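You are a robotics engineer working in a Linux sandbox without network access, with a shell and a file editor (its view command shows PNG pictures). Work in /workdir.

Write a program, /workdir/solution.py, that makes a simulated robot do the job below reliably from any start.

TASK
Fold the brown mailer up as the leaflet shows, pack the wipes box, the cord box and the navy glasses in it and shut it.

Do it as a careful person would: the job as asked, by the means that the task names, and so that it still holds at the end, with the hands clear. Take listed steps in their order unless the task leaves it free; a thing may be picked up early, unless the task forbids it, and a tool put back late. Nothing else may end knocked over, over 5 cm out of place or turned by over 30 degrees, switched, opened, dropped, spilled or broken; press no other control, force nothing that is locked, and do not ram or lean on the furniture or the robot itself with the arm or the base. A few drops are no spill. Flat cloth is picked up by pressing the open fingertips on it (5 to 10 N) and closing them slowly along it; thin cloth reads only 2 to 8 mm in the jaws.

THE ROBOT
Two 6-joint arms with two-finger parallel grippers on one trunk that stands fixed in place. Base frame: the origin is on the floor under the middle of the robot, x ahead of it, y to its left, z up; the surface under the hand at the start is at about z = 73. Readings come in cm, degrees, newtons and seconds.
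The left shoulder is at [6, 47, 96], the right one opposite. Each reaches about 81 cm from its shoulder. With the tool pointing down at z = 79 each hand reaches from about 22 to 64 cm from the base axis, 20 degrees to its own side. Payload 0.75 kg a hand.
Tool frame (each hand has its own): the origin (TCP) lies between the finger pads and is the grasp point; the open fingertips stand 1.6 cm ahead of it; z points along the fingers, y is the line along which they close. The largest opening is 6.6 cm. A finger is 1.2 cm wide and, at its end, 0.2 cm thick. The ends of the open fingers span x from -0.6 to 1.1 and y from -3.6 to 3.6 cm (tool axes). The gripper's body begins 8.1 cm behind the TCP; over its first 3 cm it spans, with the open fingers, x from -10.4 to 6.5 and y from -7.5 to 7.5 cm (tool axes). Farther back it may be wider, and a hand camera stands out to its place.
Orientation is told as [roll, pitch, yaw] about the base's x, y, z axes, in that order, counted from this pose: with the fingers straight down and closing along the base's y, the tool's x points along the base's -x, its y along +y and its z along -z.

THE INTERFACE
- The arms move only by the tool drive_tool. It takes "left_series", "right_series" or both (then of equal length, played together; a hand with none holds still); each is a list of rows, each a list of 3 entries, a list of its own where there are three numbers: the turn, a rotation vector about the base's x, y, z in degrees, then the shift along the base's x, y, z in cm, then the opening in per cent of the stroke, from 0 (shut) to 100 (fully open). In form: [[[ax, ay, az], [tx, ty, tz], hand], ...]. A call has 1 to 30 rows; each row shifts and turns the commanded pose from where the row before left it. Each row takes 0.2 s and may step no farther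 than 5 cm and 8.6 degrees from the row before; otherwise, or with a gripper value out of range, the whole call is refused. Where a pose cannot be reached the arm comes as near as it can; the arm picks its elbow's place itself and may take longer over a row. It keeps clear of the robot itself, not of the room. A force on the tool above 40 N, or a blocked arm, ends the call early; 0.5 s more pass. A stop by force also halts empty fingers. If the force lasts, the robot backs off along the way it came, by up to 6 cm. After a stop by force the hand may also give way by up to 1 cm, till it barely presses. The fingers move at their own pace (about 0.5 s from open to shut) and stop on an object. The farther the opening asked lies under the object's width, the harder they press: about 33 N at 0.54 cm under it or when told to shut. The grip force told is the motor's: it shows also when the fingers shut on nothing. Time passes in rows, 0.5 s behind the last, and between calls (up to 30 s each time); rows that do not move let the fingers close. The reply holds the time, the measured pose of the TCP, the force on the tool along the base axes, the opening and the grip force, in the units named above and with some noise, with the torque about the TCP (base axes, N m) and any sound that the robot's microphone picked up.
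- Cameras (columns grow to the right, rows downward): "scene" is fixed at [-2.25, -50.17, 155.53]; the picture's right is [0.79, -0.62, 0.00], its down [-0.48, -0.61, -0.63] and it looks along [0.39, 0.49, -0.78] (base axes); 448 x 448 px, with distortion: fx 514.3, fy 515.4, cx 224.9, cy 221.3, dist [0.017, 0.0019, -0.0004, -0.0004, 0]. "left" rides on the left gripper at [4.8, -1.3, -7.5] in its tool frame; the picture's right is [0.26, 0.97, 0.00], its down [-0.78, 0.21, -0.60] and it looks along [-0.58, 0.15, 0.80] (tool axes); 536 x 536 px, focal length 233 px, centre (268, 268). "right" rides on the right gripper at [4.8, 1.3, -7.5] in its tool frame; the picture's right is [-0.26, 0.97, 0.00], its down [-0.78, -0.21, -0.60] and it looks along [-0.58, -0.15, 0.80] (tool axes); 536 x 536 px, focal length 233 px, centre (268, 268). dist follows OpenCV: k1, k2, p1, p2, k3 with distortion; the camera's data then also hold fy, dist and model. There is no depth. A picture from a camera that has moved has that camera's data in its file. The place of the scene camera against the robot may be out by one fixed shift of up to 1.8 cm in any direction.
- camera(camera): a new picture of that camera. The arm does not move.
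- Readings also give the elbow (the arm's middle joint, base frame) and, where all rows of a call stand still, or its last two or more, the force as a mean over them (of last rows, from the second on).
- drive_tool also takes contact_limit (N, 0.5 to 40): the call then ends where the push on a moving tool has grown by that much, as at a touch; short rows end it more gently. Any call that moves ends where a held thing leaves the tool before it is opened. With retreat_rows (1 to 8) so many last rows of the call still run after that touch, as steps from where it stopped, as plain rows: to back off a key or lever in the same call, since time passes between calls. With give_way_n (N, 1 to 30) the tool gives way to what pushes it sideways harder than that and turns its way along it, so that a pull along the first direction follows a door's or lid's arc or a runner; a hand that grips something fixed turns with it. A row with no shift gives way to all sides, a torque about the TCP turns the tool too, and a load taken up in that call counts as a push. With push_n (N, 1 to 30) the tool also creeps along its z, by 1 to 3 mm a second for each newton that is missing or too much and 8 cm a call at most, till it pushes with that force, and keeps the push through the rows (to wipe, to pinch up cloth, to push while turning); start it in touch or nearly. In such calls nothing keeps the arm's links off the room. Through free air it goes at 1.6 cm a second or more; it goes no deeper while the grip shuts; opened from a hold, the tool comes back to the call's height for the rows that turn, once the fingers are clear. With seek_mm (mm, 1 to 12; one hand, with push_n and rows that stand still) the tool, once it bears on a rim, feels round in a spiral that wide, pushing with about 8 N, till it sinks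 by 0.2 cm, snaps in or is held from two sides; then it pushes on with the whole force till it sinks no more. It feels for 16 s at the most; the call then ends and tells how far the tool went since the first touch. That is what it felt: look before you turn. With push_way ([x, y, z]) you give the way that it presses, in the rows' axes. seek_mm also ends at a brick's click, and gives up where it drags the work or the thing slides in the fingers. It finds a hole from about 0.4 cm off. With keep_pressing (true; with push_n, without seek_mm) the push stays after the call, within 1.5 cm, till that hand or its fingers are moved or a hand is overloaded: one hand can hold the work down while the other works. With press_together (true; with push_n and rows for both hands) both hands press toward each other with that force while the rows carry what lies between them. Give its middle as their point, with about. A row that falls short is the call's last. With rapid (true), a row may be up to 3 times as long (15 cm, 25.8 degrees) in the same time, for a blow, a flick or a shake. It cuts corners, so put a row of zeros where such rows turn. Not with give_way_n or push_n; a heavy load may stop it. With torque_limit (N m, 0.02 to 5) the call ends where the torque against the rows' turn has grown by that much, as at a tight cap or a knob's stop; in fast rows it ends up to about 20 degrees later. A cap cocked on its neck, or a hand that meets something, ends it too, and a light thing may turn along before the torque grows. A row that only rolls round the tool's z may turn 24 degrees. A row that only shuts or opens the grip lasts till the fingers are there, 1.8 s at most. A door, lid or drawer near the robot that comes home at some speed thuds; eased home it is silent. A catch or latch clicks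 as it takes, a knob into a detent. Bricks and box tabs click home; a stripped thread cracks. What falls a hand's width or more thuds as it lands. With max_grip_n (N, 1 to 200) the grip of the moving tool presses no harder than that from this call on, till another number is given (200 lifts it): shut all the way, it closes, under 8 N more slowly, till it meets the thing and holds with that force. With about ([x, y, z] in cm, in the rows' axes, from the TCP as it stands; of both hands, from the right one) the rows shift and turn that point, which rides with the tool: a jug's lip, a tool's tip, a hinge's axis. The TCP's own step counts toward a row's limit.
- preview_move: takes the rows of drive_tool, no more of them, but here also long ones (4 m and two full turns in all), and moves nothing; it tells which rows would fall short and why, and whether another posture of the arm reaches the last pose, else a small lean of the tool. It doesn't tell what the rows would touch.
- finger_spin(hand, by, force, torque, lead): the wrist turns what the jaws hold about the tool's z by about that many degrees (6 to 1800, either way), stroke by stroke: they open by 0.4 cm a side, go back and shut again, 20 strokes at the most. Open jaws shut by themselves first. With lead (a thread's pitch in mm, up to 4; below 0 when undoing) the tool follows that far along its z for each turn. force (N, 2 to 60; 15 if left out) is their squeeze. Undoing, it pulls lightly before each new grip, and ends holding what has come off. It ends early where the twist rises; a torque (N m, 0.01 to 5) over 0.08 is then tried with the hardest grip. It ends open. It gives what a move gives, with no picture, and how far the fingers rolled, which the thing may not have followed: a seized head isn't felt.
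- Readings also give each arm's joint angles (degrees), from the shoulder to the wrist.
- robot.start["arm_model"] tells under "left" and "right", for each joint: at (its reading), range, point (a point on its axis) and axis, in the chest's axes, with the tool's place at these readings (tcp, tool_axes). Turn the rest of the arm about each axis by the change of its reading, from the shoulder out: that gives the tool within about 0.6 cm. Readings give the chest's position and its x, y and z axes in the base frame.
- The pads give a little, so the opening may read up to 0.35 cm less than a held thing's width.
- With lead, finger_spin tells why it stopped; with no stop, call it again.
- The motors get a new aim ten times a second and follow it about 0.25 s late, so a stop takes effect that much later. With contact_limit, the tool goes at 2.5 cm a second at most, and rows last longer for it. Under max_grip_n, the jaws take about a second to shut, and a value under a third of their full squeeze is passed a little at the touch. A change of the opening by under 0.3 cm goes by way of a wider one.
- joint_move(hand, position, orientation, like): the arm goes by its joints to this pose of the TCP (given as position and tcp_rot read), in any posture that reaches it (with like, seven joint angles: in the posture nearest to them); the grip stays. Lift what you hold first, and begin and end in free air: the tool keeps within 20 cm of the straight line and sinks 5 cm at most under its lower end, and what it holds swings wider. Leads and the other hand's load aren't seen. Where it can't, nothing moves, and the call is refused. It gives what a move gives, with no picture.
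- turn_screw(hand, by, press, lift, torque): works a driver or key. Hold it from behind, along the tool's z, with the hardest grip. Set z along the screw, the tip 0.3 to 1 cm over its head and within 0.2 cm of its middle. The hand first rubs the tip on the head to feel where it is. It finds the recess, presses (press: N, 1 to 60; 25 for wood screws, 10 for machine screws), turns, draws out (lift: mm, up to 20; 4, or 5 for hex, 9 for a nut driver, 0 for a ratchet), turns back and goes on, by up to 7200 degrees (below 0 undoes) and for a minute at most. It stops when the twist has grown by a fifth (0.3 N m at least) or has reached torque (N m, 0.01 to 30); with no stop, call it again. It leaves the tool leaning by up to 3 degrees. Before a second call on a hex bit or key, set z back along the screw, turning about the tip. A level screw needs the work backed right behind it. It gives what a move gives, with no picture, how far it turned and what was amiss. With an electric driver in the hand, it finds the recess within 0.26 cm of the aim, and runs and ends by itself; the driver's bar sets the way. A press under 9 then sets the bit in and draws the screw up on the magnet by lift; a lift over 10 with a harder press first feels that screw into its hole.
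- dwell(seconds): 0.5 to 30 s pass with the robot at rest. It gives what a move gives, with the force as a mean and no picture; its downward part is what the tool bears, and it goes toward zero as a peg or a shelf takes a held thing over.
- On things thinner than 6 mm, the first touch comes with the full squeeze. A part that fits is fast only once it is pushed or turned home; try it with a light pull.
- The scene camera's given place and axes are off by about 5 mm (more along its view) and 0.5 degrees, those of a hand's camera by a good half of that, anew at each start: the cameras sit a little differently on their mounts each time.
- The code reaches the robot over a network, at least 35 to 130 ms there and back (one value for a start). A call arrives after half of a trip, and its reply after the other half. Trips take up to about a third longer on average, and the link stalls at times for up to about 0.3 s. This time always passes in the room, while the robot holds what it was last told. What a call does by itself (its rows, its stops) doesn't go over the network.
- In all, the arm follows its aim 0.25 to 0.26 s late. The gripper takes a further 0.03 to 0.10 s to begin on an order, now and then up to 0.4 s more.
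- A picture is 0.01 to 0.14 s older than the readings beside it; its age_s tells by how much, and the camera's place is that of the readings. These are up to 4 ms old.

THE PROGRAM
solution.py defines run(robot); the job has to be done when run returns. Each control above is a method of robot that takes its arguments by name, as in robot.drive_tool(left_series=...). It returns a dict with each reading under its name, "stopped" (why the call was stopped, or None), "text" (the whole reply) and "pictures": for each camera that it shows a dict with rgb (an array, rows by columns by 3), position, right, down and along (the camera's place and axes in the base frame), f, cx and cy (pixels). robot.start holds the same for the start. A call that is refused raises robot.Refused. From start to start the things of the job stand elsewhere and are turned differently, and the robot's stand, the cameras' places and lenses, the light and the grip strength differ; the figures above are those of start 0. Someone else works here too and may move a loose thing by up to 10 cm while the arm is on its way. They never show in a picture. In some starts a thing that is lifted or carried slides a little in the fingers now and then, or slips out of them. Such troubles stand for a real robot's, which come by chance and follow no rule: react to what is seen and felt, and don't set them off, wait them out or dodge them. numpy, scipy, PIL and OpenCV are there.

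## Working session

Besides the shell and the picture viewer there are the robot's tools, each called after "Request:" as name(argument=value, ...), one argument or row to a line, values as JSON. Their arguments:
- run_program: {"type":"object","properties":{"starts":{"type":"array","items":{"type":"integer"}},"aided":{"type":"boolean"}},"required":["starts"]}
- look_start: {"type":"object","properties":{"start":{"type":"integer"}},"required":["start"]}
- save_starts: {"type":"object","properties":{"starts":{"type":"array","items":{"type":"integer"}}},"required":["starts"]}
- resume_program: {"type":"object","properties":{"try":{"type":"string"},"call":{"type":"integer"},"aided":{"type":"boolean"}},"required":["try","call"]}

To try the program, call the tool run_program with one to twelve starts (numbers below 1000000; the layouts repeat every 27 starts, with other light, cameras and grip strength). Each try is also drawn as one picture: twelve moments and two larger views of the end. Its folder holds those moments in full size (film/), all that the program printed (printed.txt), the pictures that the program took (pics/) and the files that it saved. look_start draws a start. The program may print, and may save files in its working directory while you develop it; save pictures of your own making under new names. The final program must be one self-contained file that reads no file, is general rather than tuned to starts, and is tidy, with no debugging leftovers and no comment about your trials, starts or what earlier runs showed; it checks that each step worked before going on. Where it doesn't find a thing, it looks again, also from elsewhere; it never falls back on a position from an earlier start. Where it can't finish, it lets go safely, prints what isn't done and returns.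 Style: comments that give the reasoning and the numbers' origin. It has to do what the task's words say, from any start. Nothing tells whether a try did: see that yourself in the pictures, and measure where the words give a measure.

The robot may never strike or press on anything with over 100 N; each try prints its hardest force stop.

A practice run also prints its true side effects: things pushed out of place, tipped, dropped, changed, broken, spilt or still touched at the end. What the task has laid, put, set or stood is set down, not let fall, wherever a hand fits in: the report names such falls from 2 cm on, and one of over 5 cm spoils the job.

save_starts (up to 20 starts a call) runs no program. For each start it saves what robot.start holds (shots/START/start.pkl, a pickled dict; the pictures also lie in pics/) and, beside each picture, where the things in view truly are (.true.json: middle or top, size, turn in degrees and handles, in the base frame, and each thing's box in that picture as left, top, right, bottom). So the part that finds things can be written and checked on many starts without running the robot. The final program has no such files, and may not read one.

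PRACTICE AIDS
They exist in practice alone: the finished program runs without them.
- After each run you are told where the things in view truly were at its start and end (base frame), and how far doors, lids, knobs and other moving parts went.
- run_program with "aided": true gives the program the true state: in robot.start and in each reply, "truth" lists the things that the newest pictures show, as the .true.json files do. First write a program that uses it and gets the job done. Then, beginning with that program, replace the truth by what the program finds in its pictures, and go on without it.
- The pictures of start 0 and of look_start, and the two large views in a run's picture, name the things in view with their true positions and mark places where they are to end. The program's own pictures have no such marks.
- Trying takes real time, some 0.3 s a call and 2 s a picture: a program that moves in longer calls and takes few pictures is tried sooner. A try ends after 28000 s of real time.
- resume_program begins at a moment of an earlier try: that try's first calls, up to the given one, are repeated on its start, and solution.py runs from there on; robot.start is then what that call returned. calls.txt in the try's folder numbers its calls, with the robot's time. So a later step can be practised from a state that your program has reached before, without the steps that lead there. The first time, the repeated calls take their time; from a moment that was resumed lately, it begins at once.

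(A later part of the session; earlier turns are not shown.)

Request:
run_program(
  starts=[2,4,7,10,13,17,20,24],
  aided=true,
)

```text
start 2: the program ran to its end; ended at 685 s after 301 calls; force stops 1, the hardest at 44 N; side effects: none; picture: runs/072_start2/film.png
truly, at the start (base frame, cm): brown mailer middle [30.1, 3.9, 73.1], turned -81.0 degrees; wipes box middle [48.2, -18.4, 73.8], turned -102.0 degrees; brown mailer inside top [30.5, 4.0, 73.3], turned -81.0 degrees; cord box middle [51.4, 30.1, 73.8], turned -49.0 degrees; navy glasses middle [32.1, -28.5, 74.3], turned 28.0 degrees; brown mailer left back ear middle [36.2, 16.8, 73.1], turned to 0.0 degrees (shut 90.0, open 0.0); brown mailer left lid wing middle [44.5, 17.4, 73.1], turned to 0.0 degrees (shut 90.0, open 0.0); brown mailer left outer wall middle [28.0, 16.7, 73.1], turned to -0.0 degrees (shut 90.0, open 0.0); brown mailer left wall top middle [27.4, 20.2, 73.1], turned to -0.0 degrees (shut 90.0, open 0.0); brown mailer back wall middle [38.3, 5.3, 73.1], turned to -0.0 degrees (shut 90.0, open 0.0); brown mailer left inner wall middle [26.9, 23.5, 73.1], turned to -0.0 degrees (shut 90.0, open 0.0); brown mailer lid middle [46.3, 6.6, 73.1], turned to -0.0 degrees (shut 90.0, open 0.0); brown mailer right wall top middle [32.7, -12.4, 73.1], turned to -0.0 degrees (shut 90.0, open 0.0); brown mailer right inner wall middle [33.3, -15.7, 73.1], turned to -0.0 degrees (shut 90.0, open 0.0); brown mailer right outer wall middle [32.1, -8.9, 73.1], turned to -0.0 degrees (shut 90.0, open 0.0); brown mailer tuck flap middle [54.0, 7.8, 73.1], turned to -0.0 degrees (shut 90.0, open 0.0)
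truly, at the end (base frame, cm): brown mailer middle [43.0, 2.2, 73.1], turned -108.0 degrees; wipes box middle [48.2, -18.4, 73.8], turned -102.0 degrees; brown mailer inside top [43.4, 2.1, 73.3], turned -108.0 degrees; cord box middle [51.4, 30.1, 73.8], turned -49.0 degrees; brown mailer right lid wing middle [47.3, -10.8, 83.9], turned to 1.0 degrees (shut 90.0, open 0.0); brown mailer left lid wing middle [54.0, 10.2, 83.9], turned to 0.6 degrees (shut 90.0, open 0.0); brown mailer left wall top middle [47.2, 15.3, 78.4], turned to 38.6 degrees (shut 90.0, open 0.0); brown mailer left inner wall middle [46.3, 12.6, 79.9], turned to 68.6 degrees (shut 90.0, open 0.0); brown mailer right back ear middle [43.1, -8.4, 76.4], turned to 77.2 degrees (shut 90.0, open 0.0); brown mailer right inner wall middle [36.9, -16.7, 73.2], turned to 0.3 degrees (shut 90.0, open 0.0); brown mailer left outer wall middle [46.6, 13.4, 75.6], turned to 51.3 degrees (shut 90.0, open 0.0); brown mailer left back ear middle [49.0, 10.3, 76.4], turned to 88.3 degrees (shut 90.0, open 0.0); brown mailer right wall top middle [37.9, -13.5, 73.2], turned to 0.3 degrees (shut 90.0, open 0.0); brown mailer right outer wall middle [39.0, -10.2, 73.2], turned to 0.3 degrees (shut 90.0, open 0.0); brown mailer left front ear middle [42.8, 12.4, 76.4], turned to 85.2 degrees (shut 90.0, open 0.0); brown mailer right front ear middle [36.9, -6.0, 76.4], turned to 85.5 degrees (shut 90.0, open 0.0)
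truly, parts that move: brown mailer left back ear turns from 90 (shut) to 0 (open) degrees: 0 at the start, -54.9 to 165.6 on the way, 88.3 at the end; brown mailer left lid wing turns from 90 (shut) to 0 (open) degrees: 0 at the start, 0 to 6.9 on the way, 0.6 at the end; brown mailer left outer wall turns from 90 (shut) to 0 (open) degrees: -0 at the start, -0.1 to 91.8 on the way, 51.3 at the end; brown mailer left wall top turns from 90 (shut) to 0 (open) degrees: -0 at the start, -0.3 to 71.6 on the way, 38.6 at the end; brown mailer back wall turns from 90 (shut) to 0 (open) degrees: -0 at the start, -0 to 157.1 on the way, 77.3 at the end; brown mailer left inner wall turns from 90 (shut) to 0 (open) degrees: -0 at the start, -0.1 to 119.8 on the way, 68.6 at the end; brown mailer lid turns from 90 (shut) to 0 (open) degrees: -0 at the start, -47.5 to 39.6 on the way, -18.9 at the end; brown mailer right wall top turns from 90 (shut) to 0 (open) degrees: -0 at the start, -1.1 to 0.8 on the way, 0.3 at the end
ABORT the step 'roll side' failed 4 times 685s real 1065s; roll_side(1,) 1 halted roll_side(1,) 2 ! ! !

start 4: the program ran to its end; ended at 658 s after 287 calls; force stops 1, the hardest at 43 N; side effects: none; picture: runs/072_start4/film.png
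truly, at the start (base frame, cm): brown mailer middle [37.3, -12.8, 73.1], turned -51.0 degrees; wipes box middle [60.6, -25.8, 73.8], turned 96.0 degrees; brown mailer inside top [37.6, -12.6, 73.3], turned -51.0 degrees; cord box middle [60.7, 23.6, 73.8], turned -169.0 degrees; navy glasses middle [37.2, -36.1, 74.3], turned 5.0 degrees; navy glasses right temple middle [36.6, -35.2, 73.8], turned to 87.6 degrees (shut 88.0, open 0.0); navy glasses left temple middle [37.6, -35.1, 73.2], turned to 85.0 degrees (shut 85.0, open 0.0); brown mailer right front ear middle [38.3, -27.1, 73.1], turned to -0.0 degrees (shut 90.0, open 0.0); brown mailer left back ear middle [36.4, 1.5, 73.1], turned to 0.0 degrees (shut 90.0, open 0.0); brown mailer front wall middle [30.9, -18.0, 73.1], turned to 0.0 degrees (shut 90.0, open 0.0); brown mailer right outer wall middle [45.4, -23.0, 73.1], turned to -0.0 degrees (shut 90.0, open 0.0); brown mailer left lid wing middle [43.3, 6.0, 73.1], turned to 0.0 degrees (shut 90.0, open 0.0); brown mailer right wall top middle [47.6, -25.7, 73.1], turned to -0.0 degrees (shut 90.0, open 0.0); brown mailer left wall top middle [27.0, 0.1, 73.1], turned to -0.0 degrees (shut 90.0, open 0.0); brown mailer right inner wall middle [49.7, -28.3, 73.1], turned to -0.0 degrees (shut 90.0, open 0.0); brown mailer left inner wall middle [24.9, 2.7, 73.1], turned to -0.0 degrees (shut 90.0, open 0.0)
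truly, at the end (base frame, cm): brown mailer middle [42.3, -1.6, 73.1], turned -108.0 degrees; brown mailer inside top [42.7, -1.7, 73.3], turned -108.0 degrees; cord box middle [60.7, 23.6, 73.8], turned -169.0 degrees; navy glasses middle [37.2, -36.1, 74.3], turned 5.0 degrees; brown mailer right lid wing middle [46.0, -14.4, 84.0], turned to 0.1 degrees (shut 90.0, open 0.0); brown mailer left lid wing middle [52.8, 6.5, 84.0], turned to 0.6 degrees (shut 90.0, open 0.0); brown mailer left wall top middle [46.6, 11.5, 78.4], turned to 39.8 degrees (shut 90.0, open 0.0); brown mailer left inner wall middle [45.7, 8.8, 80.0], turned to 65.6 degrees (shut 90.0, open 0.0); brown mailer right back ear middle [42.2, -12.2, 76.3], turned to 75.7 degrees (shut 90.0, open 0.0); brown mailer right inner wall middle [36.1, -20.5, 73.2], turned to 0.4 degrees (shut 90.0, open 0.0); brown mailer left outer wall middle [46.0, 9.6, 75.6], turned to 50.8 degrees (shut 90.0, open 0.0); brown mailer left back ear middle [48.2, 6.5, 76.3], turned to 87.1 degrees (shut 90.0, open 0.0); brown mailer right wall top middle [37.2, -17.3, 73.2], turned to -0.5 degrees (shut 90.0, open 0.0); navy glasses right temple middle [36.6, -35.2, 73.8], turned to 87.6 degrees (shut 88.0, open 0.0); navy glasses left temple middle [37.6, -35.1, 73.2], turned to 85.0 degrees (shut 85.0, open 0.0); brown mailer right outer wall middle [38.2, -14.0, 73.2], turned to 0.0 degrees (shut 90.0, open 0.0)
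truly, parts that move: navy glasses right temple turns from 88 (shut) to 0 (open) degrees: 87.6 at the start, 87.6 to 87.6 on the way, 87.6 at the end; navy glasses left temple turns from 85 (shut) to 0 (open) degrees: 85 at the start, 85 to 85 on the way, 85 at the end; brown mailer right front ear turns from 90 (shut) to 0 (open) degrees: -0 at the start, -69.8 to 166.3 on the way, 85.1 at the end; brown mailer left back ear turns from 90 (shut) to 0 (open) degrees: 0 at the start, -54.5 to 163.9 on the way, 87.1 at the end; brown mailer front wall turns from 90 (shut) to 0 (open) degrees: 0 at the start, 0 to 159.4 on the way, 79.3 at the end; brown mailer right outer wall turns from 90 (shut) to 0 (open) degrees: -0 at the start, -0.4 to 3.7 on the way, 0 at the end; brown mailer left lid wing turns from 90 (shut) to 0 (open) degrees: 0 at the start, 0 to 7.9 on the way, 0.6 at the end; brown mailer right wall top turns from 90 (shut) to 0 (open) degrees: -0 at the start, -1.1 to 0.7 on the way, -0.5 at the end
ABORT the step 'roll side' failed 4 times 658s real 1032s; roll_side(1,) 1 halted roll_side(1,) 2 ! ! !

start 7: the program ran to its end; ended at 712 s after 302 calls; force stops 1, the hardest at 43 N; side effects: none; picture: runs/072_start7/film.png
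truly, at the start (base frame, cm): brown mailer middle [36.9, 0.6, 73.1], turned -86.0 degrees; wipes box middle [55.8, -18.5, 73.8], turned 157.0 degrees; brown mailer inside top [37.3, 0.6, 73.3], turned -86.0 degrees; cord box middle [47.9, 25.5, 73.8], turned 55.0 degrees; navy glasses middle [28.9, -30.7, 74.3], turned 6.0 degrees; brown mailer right inner wall middle [38.1, -19.3, 73.1], turned to -0.0 degrees (shut 90.0, open 0.0); brown mailer left outer wall middle [36.0, 13.6, 73.1], turned to -0.0 degrees (shut 90.0, open 0.0); brown mailer right wall top middle [37.9, -15.9, 73.1], turned to -0.0 degrees (shut 90.0, open 0.0); brown mailer left wall top middle [35.8, 17.0, 73.1], turned to -0.0 degrees (shut 90.0, open 0.0); brown mailer left front ear middle [28.0, 11.8, 73.1], turned to -0.0 degrees (shut 90.0, open 0.0); brown mailer left inner wall middle [35.6, 20.4, 73.1], turned to -0.0 degrees (shut 90.0, open 0.0); brown mailer right outer wall middle [37.7, -12.4, 73.1], turned to -0.0 degrees (shut 90.0, open 0.0); navy glasses right temple middle [28.2, -29.9, 73.8], turned to 87.6 degrees (shut 88.0, open 0.0); navy glasses left temple middle [29.2, -29.8, 73.2], turned to 85.0 degrees (shut 85.0, open 0.0); brown mailer left back ear middle [44.3, 12.8, 73.1], turned to 0.0 degrees (shut 90.0, open 0.0); brown mailer right back ear middle [45.7, -10.6, 73.1], turned to 0.0 degrees (shut 90.0, open 0.0)
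truly, at the end (base frame, cm): brown mailer middle [42.8, -2.3, 73.1], turned -108.0 degrees; wipes box middle [55.8, -18.5, 73.8], turned 157.0 degrees; brown mailer inside top [43.2, -2.5, 73.3], turned -108.0 degrees; cord box middle [47.9, 25.5, 73.8], turned 55.0 degrees; navy glasses middle [28.9, -30.7, 74.3], turned 6.0 degrees; brown mailer right lid wing middle [46.6, -15.1, 84.0], turned to 0.1 degrees (shut 90.0, open 0.0); brown mailer left lid wing middle [53.3, 5.9, 84.0], turned to 1.1 degrees (shut 90.0, open 0.0); brown mailer left wall top middle [47.0, 10.8, 78.4], turned to 38.5 degrees (shut 90.0, open 0.0); brown mailer left inner wall middle [46.1, 8.1, 80.0], turned to 66.4 degrees (shut 90.0, open 0.0); brown mailer right back ear middle [42.7, -12.9, 76.3], turned to 74.5 degrees (shut 90.0, open 0.0); brown mailer right inner wall middle [36.7, -21.3, 73.2], turned to 0.0 degrees (shut 90.0, open 0.0); brown mailer right wall top middle [37.8, -18.0, 73.2], turned to -0.2 degrees (shut 90.0, open 0.0); brown mailer right outer wall middle [38.8, -14.7, 73.2], turned to 0.1 degrees (shut 90.0, open 0.0); brown mailer left outer wall middle [46.4, 8.9, 75.6], turned to 51.1 degrees (shut 90.0, open 0.0); brown mailer left back ear middle [48.7, 5.9, 76.3], turned to 87.3 degrees (shut 90.0, open 0.0); brown mailer tuck flap middle [52.9, -5.6, 91.2], turned to -0.9 degrees (shut 90.0, open 0.0)
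truly, parts that move: brown mailer right inner wall turns from 90 (shut) to 0 (open) degrees: -0 at the start, -0.2 to 1.2 on the way, 0 at the end; brown mailer left outer wall turns from 90 (shut) to 0 (open) degrees: -0 at the start, -0.1 to 90.4 on the way, 51.1 at the end; brown mailer right wall top turns from 90 (shut) to 0 (open) degrees: -0 at the start, -1.1 to 0.7 on the way, -0.2 at the end; brown mailer left wall top turns from 90 (shut) to 0 (open) degrees: -0 at the start, -0 to 73.4 on the way, 38.5 at the end; brown mailer left front ear turns from 90 (shut) to 0 (open) degrees: -0 at the start, -63.9 to 162.5 on the way, 82.9 at the end; brown mailer left inner wall turns from 90 (shut) to 0 (open) degrees: -0 at the start, -0 to 118.9 on the way, 66.4 at the end; brown mailer right outer wall turns from 90 (shut) to 0 (open) degrees: -0 at the start, -0.4 to 3.9 on the way, 0.1 at the end; navy glasses right temple turns from 88 (shut) to 0 (open) degrees: 87.6 at the start, 87.6 to 87.6 on the way, 87.6 at the end
ABORT the step 'roll side' failed 4 times 712s real 1081s; roll_side(1,) 1 halted roll_side(1,) 2 ! ! !

start 10: the program ran to its end; ended at 742 s after 325 calls; force stops 1, the hardest at 44 N; side effects: none; picture: runs/072_start10/film.png
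truly, at the start (base frame, cm): brown mailer middle [36.7, 7.7, 73.1], turned -77.0 degrees; wipes box middle [51.0, -13.2, 73.8], turned -22.0 degrees; brown mailer inside top [37.1, 7.8, 73.3], turned -77.0 degrees; cord box middle [57.3, 25.1, 73.8], turned -134.0 degrees; navy glasses middle [36.4, -24.9, 74.3], turned -1.0 degrees; brown mailer right front ear middle [31.4, -5.6, 73.1], turned to -0.0 degrees (shut 90.0, open 0.0); brown mailer right wall top middle [40.4, -8.4, 73.1], turned to -0.0 degrees (shut 90.0, open 0.0); brown mailer right inner wall middle [41.2, -11.7, 73.1], turned to -0.0 degrees (shut 90.0, open 0.0); brown mailer right outer wall middle [39.6, -5.0, 73.1], turned to -0.0 degrees (shut 90.0, open 0.0); navy glasses right temple middle [35.9, -24.0, 73.8], turned to 87.6 degrees (shut 88.0, open 0.0); navy glasses left temple middle [36.9, -24.1, 73.2], turned to 85.0 degrees (shut 85.0, open 0.0); brown mailer right back ear middle [47.3, -1.9, 73.1], turned to 0.0 degrees (shut 90.0, open 0.0); brown mailer front wall middle [28.6, 5.8, 73.1], turned to 0.0 degrees (shut 90.0, open 0.0); brown mailer left outer wall middle [33.8, 20.4, 73.1], turned to -0.0 degrees (shut 90.0, open 0.0); brown mailer left front ear middle [26.1, 17.3, 73.1], turned to -0.0 degrees (shut 90.0, open 0.0); brown mailer left wall top middle [33.0, 23.8, 73.1], turned to -0.0 degrees (shut 90.0, open 0.0)
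truly, at the end (base frame, cm): brown mailer middle [41.9, 4.4, 73.1], turned -106.0 degrees; wipes box middle [51.0, -13.2, 73.8], turned -22.0 degrees; brown mailer inside top [42.3, 4.3, 73.3], turned -106.0 degrees; cord box middle [65.1, 27.7, 73.8], turned -135.0 degrees; navy glasses middle [36.4, -24.9, 74.3], turned -1.0 degrees; brown mailer right lid wing middle [45.2, -7.9, 84.2], turned to 0.9 degrees (shut 90.0, open 0.0); brown mailer left lid wing middle [51.1, 13.3, 84.2], turned to 1.1 degrees (shut 90.0, open 0.0); brown mailer left wall top middle [45.6, 17.7, 78.4], turned to 39.3 degrees (shut 90.0, open 0.0); brown mailer left inner wall middle [44.8, 15.0, 80.0], turned to 65.6 degrees (shut 90.0, open 0.0); navy glasses right temple middle [35.9, -24.0, 73.8], turned to 87.6 degrees (shut 88.0, open 0.0); navy glasses left temple middle [36.9, -24.1, 73.2], turned to 85.0 degrees (shut 85.0, open 0.0); brown mailer right back ear middle [42.0, -6.0, 76.1], turned to 76.9 degrees (shut 90.0, open 0.0); brown mailer right inner wall middle [36.5, -14.7, 73.2], turned to 0.3 degrees (shut 90.0, open 0.0); brown mailer right wall top middle [37.4, -11.4, 73.2], turned to -0.1 degrees (shut 90.0, open 0.0); brown mailer left outer wall middle [45.1, 15.8, 75.6], turned to 51.3 degrees (shut 90.0, open 0.0); brown mailer right outer wall middle [38.4, -8.1, 73.2], turned to 0.1 degrees (shut 90.0, open 0.0)
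truly, parts that move: brown mailer right front ear turns from 90 (shut) to 0 (open) degrees: -0 at the start, -71.7 to 165.1 on the way, 85.3 at the end; brown mailer right wall top turns from 90 (shut) to 0 (open) degrees: -0 at the start, -0.9 to 0.9 on the way, -0.1 at the end; brown mailer right inner wall turns from 90 (shut) to 0 (open) degrees: -0 at the start, -0.5 to 1.1 on the way, 0.3 at the end; brown mailer right outer wall turns from 90 (shut) to 0 (open) degrees: -0 at the start, -0.7 to 3.8 on the way, 0.1 at the end; navy glasses right temple turns from 88 (shut) to 0 (open) degrees: 87.6 at the start, 87.6 to 87.6 on the way, 87.6 at the end; navy glasses left temple turns from 85 (shut) to 0 (open) degrees: 85 at the start, 85 to 85 on the way, 85 at the end; brown mailer right back ear turns from 90 (shut) to 0 (open) degrees: 0 at the start, -67 to 150.7 on the way, 76.9 at the end; brown mailer front wall turns from 90 (shut) to 0 (open) degrees: 0 at the start, 0 to 160 on the way, 68.5 at the end
ABORT the step 'roll side' failed 4 times 742s real 1176s; roll_side(1,) 1 halted roll_side(1,) 2 roll_side(1,) 3 ! !

start 13: the program ran to its end; ended at 711 s after 308 calls; force stops 1, the hardest at 42 N; side effects: none; picture: runs/072_start13/film.png
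truly, at the start (base frame, cm): brown mailer middle [30.9, -3.3, 73.1], turned -117.0 degrees; wipes box middle [65.9, -27.4, 73.8], turned -81.0 degrees; brown mailer inside top [31.3, -3.4, 73.3], turned -117.0 degrees; cord box middle [54.0, 20.9, 73.8], turned -30.0 degrees; navy glasses middle [44.1, -34.1, 74.3], turned -17.0 degrees; brown mailer right lid wing middle [40.6, -20.5, 73.1], turned to 0.0 degrees (shut 90.0, open 0.0); brown mailer right back ear middle [32.9, -17.4, 73.1], turned to 0.0 degrees (shut 90.0, open 0.0); navy glasses right temple middle [43.8, -33.1, 73.8], turned to 87.6 degrees (shut 88.0, open 0.0); brown mailer right wall top middle [23.5, -18.0, 73.1], turned to -0.0 degrees (shut 90.0, open 0.0); brown mailer right outer wall middle [25.0, -14.9, 73.1], turned to -0.0 degrees (shut 90.0, open 0.0); brown mailer right inner wall middle [21.9, -21.0, 73.1], turned to -0.0 degrees (shut 90.0, open 0.0); navy glasses left temple middle [44.8, -33.4, 73.2], turned to 85.0 degrees (shut 85.0, open 0.0); brown mailer lid middle [45.6, -10.7, 73.1], turned to -0.0 degrees (shut 90.0, open 0.0); brown mailer back wall middle [38.3, -7.0, 73.1], turned to -0.0 degrees (shut 90.0, open 0.0); brown mailer tuck flap middle [52.5, -14.2, 73.1], turned to -0.0 degrees (shut 90.0, open 0.0); brown mailer left front ear middle [29.0, 10.9, 73.1], turned to -0.0 degrees (shut 90.0, open 0.0)
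truly, at the end (base frame, cm): brown mailer middle [42.8, 1.6, 73.1], turned -74.0 degrees; wipes box middle [65.9, -27.4, 73.8], turned -81.0 degrees; brown mailer inside top [43.2, 1.7, 73.3], turned -74.0 degrees; cord box middle [54.0, 20.9, 73.8], turned -30.0 degrees; navy glasses middle [44.1, -34.1, 74.3], turned -17.0 degrees; brown mailer left lid wing middle [46.4, 14.2, 84.1], turned to -0.2 degrees (shut 90.0, open 0.0); brown mailer right lid wing middle [52.6, -7.0, 84.1], turned to 1.2 degrees (shut 90.0, open 0.0); brown mailer right wall top middle [46.7, -11.6, 78.4], turned to 40.9 degrees (shut 90.0, open 0.0); brown mailer right inner wall middle [45.9, -8.9, 79.9], turned to 65.0 degrees (shut 90.0, open 0.0); brown mailer right outer wall middle [46.2, -9.7, 75.6], turned to 50.5 degrees (shut 90.0, open 0.0); brown mailer left back ear middle [42.8, 12.1, 76.2], turned to 75.8 degrees (shut 90.0, open 0.0); brown mailer left inner wall middle [37.2, 20.7, 73.2], turned to -0.0 degrees (shut 90.0, open 0.0); brown mailer right back ear middle [48.3, -6.6, 76.2], turned to 90.3 degrees (shut 90.0, open 0.0); brown mailer left wall top middle [38.1, 17.4, 73.2], turned to -0.2 degrees (shut 90.0, open 0.0); brown mailer left outer wall middle [39.1, 14.1, 73.2], turned to 0.1 degrees (shut 90.0, open 0.0); brown mailer right front ear middle [42.3, -8.7, 76.5], turned to 82.1 degrees (shut 90.0, open 0.0)
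truly, parts that move: brown mailer right lid wing turns from 90 (shut) to 0 (open) degrees: 0 at the start, 0 to 7 on the way, 1.2 at the end; brown mailer right back ear turns from 90 (shut) to 0 (open) degrees: 0 at the start, -53 to 158.3 on the way, 90.3 at the end; navy glasses right temple turns from 88 (shut) to 0 (open) degrees: 87.6 at the start, 87.6 to 87.6 on the way, 87.6 at the end; brown mailer right wall top turns from 90 (shut) to 0 (open) degrees: -0 at the start, -1.1 to 76.7 on the way, 40.9 at the end; brown mailer right outer wall turns from 90 (shut) to 0 (open) degrees: -0 at the start, -0.1 to 90.7 on the way, 50.5 at the end; brown mailer right inner wall turns from 90 (shut) to 0 (open) degrees: -0 at the start, -0.1 to 116.5 on the way, 65 at the end; navy glasses left temple turns from 85 (shut) to 0 (open) degrees: 85 at the start, 85 to 85 on the way, 85 at the end; brown mailer lid turns from 90 (shut) to 0 (open) degrees: -0 at the start, -47.5 to 42.1 on the way, -18.8 at the end
ABORT the step 'roll side' failed 4 times 711s real 1084s; roll_side(-1,) 1 halted roll_side(-1,) 2 ! ! !

start 17: the program ran to its end; ended at 709 s after 318 calls; force stops 1, the hardest at 42 N; side effects: none; picture: runs/072_start17/film.png
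truly, at the start (base frame, cm): brown mailer middle [23.3, 1.8, 73.1], turned -82.0 degrees; wipes box middle [43.7, -27.0, 73.8], turned 149.0 degrees; brown mailer inside top [23.7, 1.9, 73.3], turned -82.0 degrees; cord box middle [48.7, 18.2, 73.8], turned -164.0 degrees; navy glasses middle [28.1, -29.1, 74.3], turned 24.0 degrees; brown mailer back wall middle [31.6, 3.0, 73.1], turned to -0.0 degrees (shut 90.0, open 0.0); brown mailer left back ear middle [29.7, 14.6, 73.1], turned to 0.0 degrees (shut 90.0, open 0.0); brown mailer left lid wing middle [38.0, 15.0, 73.1], turned to 0.0 degrees (shut 90.0, open 0.0); brown mailer lid middle [39.6, 4.2, 73.1], turned to -0.0 degrees (shut 90.0, open 0.0); brown mailer left outer wall middle [21.5, 14.7, 73.1], turned to -0.0 degrees (shut 90.0, open 0.0); brown mailer tuck flap middle [47.3, 5.3, 73.1], turned to -0.0 degrees (shut 90.0, open 0.0); brown mailer left wall top middle [21.0, 18.1, 73.1], turned to -0.0 degrees (shut 90.0, open 0.0); brown mailer right lid wing middle [41.2, -6.7, 73.1], turned to 0.0 degrees (shut 90.0, open 0.0); brown mailer right back ear middle [33.1, -8.7, 73.1], turned to 0.0 degrees (shut 90.0, open 0.0); brown mailer left inner wall middle [20.5, 21.5, 73.1], turned to -0.0 degrees (shut 90.0, open 0.0); navy glasses right temple middle [27.3, -28.5, 73.8], turned to 87.6 degrees (shut 88.0, open 0.0)
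truly, at the end (base frame, cm): brown mailer middle [44.0, -1.6, 73.1], turned -105.0 degrees; wipes box middle [44.8, -28.1, 73.8], turned 145.0 degrees; brown mailer inside top [44.3, -1.7, 73.3], turned -105.0 degrees; cord box middle [49.6, 27.3, 73.8], turned -166.0 degrees; navy glasses middle [28.1, -29.1, 74.3], turned 24.0 degrees; brown mailer right lid wing middle [47.7, -14.0, 84.2], turned to 0.6 degrees (shut 90.0, open 0.0); brown mailer left lid wing middle [53.4, 7.3, 84.2], turned to 0.7 degrees (shut 90.0, open 0.0); brown mailer left wall top middle [47.5, 11.8, 78.4], turned to 40.2 degrees (shut 90.0, open 0.0); brown mailer left inner wall middle [46.8, 9.1, 80.0], turned to 64.3 degrees (shut 90.0, open 0.0); brown mailer left outer wall middle [47.0, 9.9, 75.6], turned to 50.9 degrees (shut 90.0, open 0.0); brown mailer right back ear middle [44.3, -12.0, 76.2], turned to 76.0 degrees (shut 90.0, open 0.0); brown mailer right inner wall middle [38.8, -20.8, 73.2], turned to -0.0 degrees (shut 90.0, open 0.0); brown mailer left back ear middle [49.3, 7.0, 76.2], turned to 85.5 degrees (shut 90.0, open 0.0); brown mailer right wall top middle [39.7, -17.5, 73.2], turned to -0.2 degrees (shut 90.0, open 0.0); brown mailer right outer wall middle [40.6, -14.1, 73.2], turned to 0.1 degrees (shut 90.0, open 0.0); brown mailer left front ear middle [43.2, 8.7, 76.4], turned to 84.1 degrees (shut 90.0, open 0.0)
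truly, parts that move: brown mailer back wall turns from 90 (shut) to 0 (open) degrees: -0 at the start, -0 to 158.6 on the way, 78.9 at the end; brown mailer left back ear turns from 90 (shut) to 0 (open) degrees: 0 at the start, -59.8 to 160 on the way, 85.5 at the end; brown mailer left lid wing turns from 90 (shut) to 0 (open) degrees: 0 at the start, 0 to 7.3 on the way, 0.7 at the end; brown mailer lid turns from 90 (shut) to 0 (open) degrees: -0 at the start, -47.1 to 43.8 on the way, -18.3 at the end; brown mailer left outer wall turns from 90 (shut) to 0 (open) degrees: -0 at the start, -0.1 to 91.2 on the way, 50.9 at the end; brown mailer tuck flap turns from 90 (shut) to 0 (open) degrees: -0 at the start, -1.1 to 1.5 on the way, -0.8 at the end; brown mailer left wall top turns from 90 (shut) to 0 (open) degrees: -0 at the start, -0.7 to 76.2 on the way, 40.2 at the end; brown mailer right lid wing turns from 90 (shut) to 0 (open) degrees: 0 at the start, 0 to 0.8 on the way, 0.6 at the end
ABORT the step 'roll side' failed 4 times 709s real 1107s; roll_side(1,) 1 halted roll_side(1,) 2 ! roll_side(1,) 3 ! !

start 20: the program ran to its end; ended at 98 s after 63 calls; force stops 0; side effects: none; picture: runs/072_start20/film.png
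truly, at the start (base frame, cm): brown mailer middle [32.7, 4.1, 73.1], turned -59.0 degrees; wipes box middle [56.0, -20.4, 73.8], turned 2.0 degrees; brown mailer inside top [33.0, 4.3, 73.3], turned -59.0 degrees; cord box middle [47.3, 30.8, 73.8], turned -144.0 degrees; navy glasses middle [31.4, -23.0, 74.3], turned 32.0 degrees; brown mailer left back ear middle [33.7, 18.4, 73.1], turned to 0.0 degrees (shut 90.0, open 0.0); brown mailer left lid wing middle [41.2, 21.9, 73.1], turned to 0.0 degrees (shut 90.0, open 0.0); brown mailer back wall middle [39.9, 8.3, 73.1], turned to -0.0 degrees (shut 90.0, open 0.0); brown mailer lid middle [46.8, 12.5, 73.1], turned to -0.0 degrees (shut 90.0, open 0.0); brown mailer left outer wall middle [26.1, 15.3, 73.1], turned to -0.0 degrees (shut 90.0, open 0.0); brown mailer left wall top middle [24.3, 18.3, 73.1], turned to -0.0 degrees (shut 90.0, open 0.0); brown mailer right front ear middle [31.7, -10.2, 73.1], turned to -0.0 degrees (shut 90.0, open 0.0); navy glasses right temple middle [30.5, -22.5, 73.8], turned to 87.6 degrees (shut 88.0, open 0.0); brown mailer left inner wall middle [22.6, 21.2, 73.1], turned to -0.0 degrees (shut 90.0, open 0.0); navy glasses left temple middle [31.3, -22.0, 73.2], turned to 85.0 degrees (shut 85.0, open 0.0); brown mailer tuck flap middle [53.5, 16.5, 73.1], turned to -0.0 degrees (shut 90.0, open 0.0)
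truly, at the end (base frame, cm): brown mailer middle [32.7, 4.1, 73.1], turned -59.0 degrees; wipes box middle [56.0, -20.4, 73.8], turned 2.0 degrees; brown mailer inside top [33.0, 4.3, 73.3], turned -59.0 degrees; cord box middle [47.3, 30.8, 73.8], turned -144.0 degrees; navy glasses middle [26.0, -18.7, 74.3], turned 24.0 degrees; brown mailer left lid wing middle [41.2, 21.9, 73.1], turned to 0.0 degrees (shut 90.0, open 0.0); brown mailer right back ear middle [45.7, -1.9, 73.1], turned to 0.0 degrees (shut 90.0, open 0.0); brown mailer right inner wall middle [42.8, -13.0, 73.1], turned to -0.0 degrees (shut 90.0, open 0.0); brown mailer left back ear middle [33.7, 18.4, 73.1], turned to 0.0 degrees (shut 90.0, open 0.0); brown mailer right wall top middle [41.1, -10.1, 73.1], turned to -0.0 degrees (shut 90.0, open 0.0); brown mailer left inner wall middle [22.6, 21.2, 73.1], turned to -0.0 degrees (shut 90.0, open 0.0); brown mailer right outer wall middle [39.3, -7.1, 73.1], turned to -0.0 degrees (shut 90.0, open 0.0); brown mailer right lid wing middle [52.4, 3.0, 73.1], turned to 0.0 degrees (shut 90.0, open 0.0); brown mailer left wall top middle [24.3, 18.3, 73.1], turned to -0.0 degrees (shut 90.0, open 0.0); brown mailer left outer wall middle [26.1, 15.3, 73.1], turned to -0.0 degrees (shut 90.0, open 0.0); brown mailer right front ear middle [31.7, -10.2, 73.1], turned to -0.0 degrees (shut 90.0, open 0.0)
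truly, parts that move: brown mailer left back ear turns from 90 (shut) to 0 (open) degrees: 0 at the start, 0 to 0 on the way, 0 at the end; brown mailer left lid wing turns from 90 (shut) to 0 (open) degrees: 0 at the start, 0 to 0 on the way, 0 at the end; brown mailer back wall turns from 90 (shut) to 0 (open) degrees: -0 at the start, -0 to -0 on the way, -0 at the end; brown mailer lid turns from 90 (shut) to 0 (open) degrees: -0 at the start, -0 to -0 on the way, -0 at the end; brown mailer left outer wall turns from 90 (shut) to 0 (open) degrees: -0 at the start, -0 to -0 on the way, -0 at the end; brown mailer left wall top turns from 90 (shut) to 0 (open) degrees: -0 at the start, -0 to -0 on the way, -0 at the end; brown mailer right front ear turns from 90 (shut) to 0 (open) degrees: -0 at the start, -0 to -0 on the way, -0 at the end; navy glasses right temple turns from 88 (shut) to 0 (open) degrees: 87.6 at the start, 87.6 to 87.7 on the way, 87.7 at the end
ABORT the step 'move aside' failed 4 times 98s real 124s; the navy glasses was missed ! ! ! !

start 24: the program ran to its end; ended at 794 s after 357 calls; force stops 2, the hardest at 43 N; side effects: none; picture: runs/072_start24/film.png
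truly, at the start (base frame, cm): brown mailer middle [24.7, 6.8, 73.1], turned -90.0 degrees; wipes box middle [51.3, -16.0, 73.8], turned 146.0 degrees; brown mailer inside top [25.1, 6.8, 73.3], turned -90.0 degrees; cord box middle [42.2, 28.0, 73.8], turned -29.0 degrees; navy glasses middle [37.7, -18.1, 74.3], turned 19.0 degrees; brown mailer left lid wing middle [41.2, 17.7, 73.1], turned to 0.0 degrees (shut 90.0, open 0.0); brown mailer left back ear middle [32.9, 18.5, 73.1], turned to 0.0 degrees (shut 90.0, open 0.0); brown mailer lid middle [41.2, 6.7, 73.1], turned to -0.0 degrees (shut 90.0, open 0.0); brown mailer back wall middle [33.0, 6.7, 73.1], turned to -0.0 degrees (shut 90.0, open 0.0); brown mailer left outer wall middle [24.8, 19.8, 73.1], turned to -0.0 degrees (shut 90.0, open 0.0); brown mailer left wall top middle [24.8, 23.3, 73.1], turned to -0.0 degrees (shut 90.0, open 0.0); brown mailer tuck flap middle [48.9, 6.6, 73.1], turned to -0.0 degrees (shut 90.0, open 0.0); navy glasses right temple middle [36.9, -17.5, 73.8], turned to 87.6 degrees (shut 88.0, open 0.0); brown mailer left inner wall middle [24.8, 26.7, 73.1], turned to -0.0 degrees (shut 90.0, open 0.0); navy glasses left temple middle [37.8, -17.2, 73.2], turned to 85.0 degrees (shut 85.0, open 0.0); brown mailer right inner wall middle [24.6, -13.1, 73.1], turned to -0.0 degrees (shut 90.0, open 0.0)
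truly, at the end (base frame, cm): brown mailer middle [41.5, 1.3, 73.1], turned -112.0 degrees; wipes box middle [51.3, -16.0, 73.8], turned 146.0 degrees; brown mailer inside top [41.9, 1.1, 73.3], turned -112.0 degrees; cord box middle [44.4, 32.9, 73.8], turned -29.0 degrees; navy glasses middle [27.5, -26.2, 74.3], turned -26.0 degrees; brown mailer left lid wing middle [53.4, 8.3, 83.9], turned to 0.5 degrees (shut 90.0, open 0.0); brown mailer right lid wing middle [45.1, -12.1, 83.8], turned to -0.9 degrees (shut 90.0, open 0.0); brown mailer left wall top middle [46.8, 14.1, 78.3], turned to 39.7 degrees (shut 90.0, open 0.0); brown mailer left inner wall middle [45.7, 11.6, 80.1], turned to 63.1 degrees (shut 90.0, open 0.0); leaflet middle [69.6, 15.3, 86.3], turned -84.0 degrees; brown mailer left outer wall middle [46.0, 12.2, 75.6], turned to 50.1 degrees (shut 90.0, open 0.0); brown mailer right back ear middle [40.9, -9.4, 76.5], turned to 75.7 degrees (shut 90.0, open 0.0); brown mailer right inner wall middle [34.0, -17.1, 73.2], turned to 0.5 degrees (shut 90.0, open 0.0); brown mailer left front ear middle [42.1, 11.5, 76.4], turned to 84.3 degrees (shut 90.0, open 0.0); brown mailer right wall top middle [35.3, -14.0, 73.2], turned to 0.2 degrees (shut 90.0, open 0.0); brown mailer right outer wall middle [36.6, -10.8, 73.2], turned to 0.3 degrees (shut 90.0, open 0.0)
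truly, parts that move: brown mailer left lid wing turns from 90 (shut) to 0 (open) degrees: 0 at the start, 0 to 6.9 on the way, 0.5 at the end; brown mailer left back ear turns from 90 (shut) to 0 (open) degrees: 0 at the start, -36 to 156.3 on the way, 82.1 at the end; brown mailer lid turns from 90 (shut) to 0 (open) degrees: -0 at the start, -45.4 to 40.3 on the way, -16.5 at the end; brown mailer back wall turns from 90 (shut) to 0 (open) degrees: -0 at the start, -0 to 151.5 on the way, 80.6 at the end; brown mailer left outer wall turns from 90 (shut) to 0 (open) degrees: -0 at the start, -0.1 to 90.4 on the way, 50.1 at the end; brown mailer left wall top turns from 90 (shut) to 0 (open) degrees: -0 at the start, -0.1 to 74.2 on the way, 39.7 at the end; brown mailer tuck flap turns from 90 (shut) to 0 (open) degrees: -0 at the start, -0.8 to 1.9 on the way, -0.6 at the end; navy glasses right temple turns from 88 (shut) to 0 (open) degrees: 87.6 at the start, 87.6 to 87.7 on the way, 87.7 at the end
ABORT the step 'roll side' failed 4 times 794s real 1245s; roll_side(1,) 1 halted roll_side(1,) 2 halted the mailer has got away from the holding hand ! !
```

```bash
cd /workdir && ls && wc -l src/*.py
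```

```text
__pycache__
d
dev
mk
out
p
pics
q
r
runs
shots
solution.py
src
start0
   338 src/a_core.py
   144 src/b_model.py
   220 src/c_1view.py
   198 src/c_2track.py
   107 src/c_3things.py
   233 src/d_1hands.py
   337 src/d_2fold.py
   236 src/d_3pack.py
   170 src/d_4shut.py
  1983 total
```

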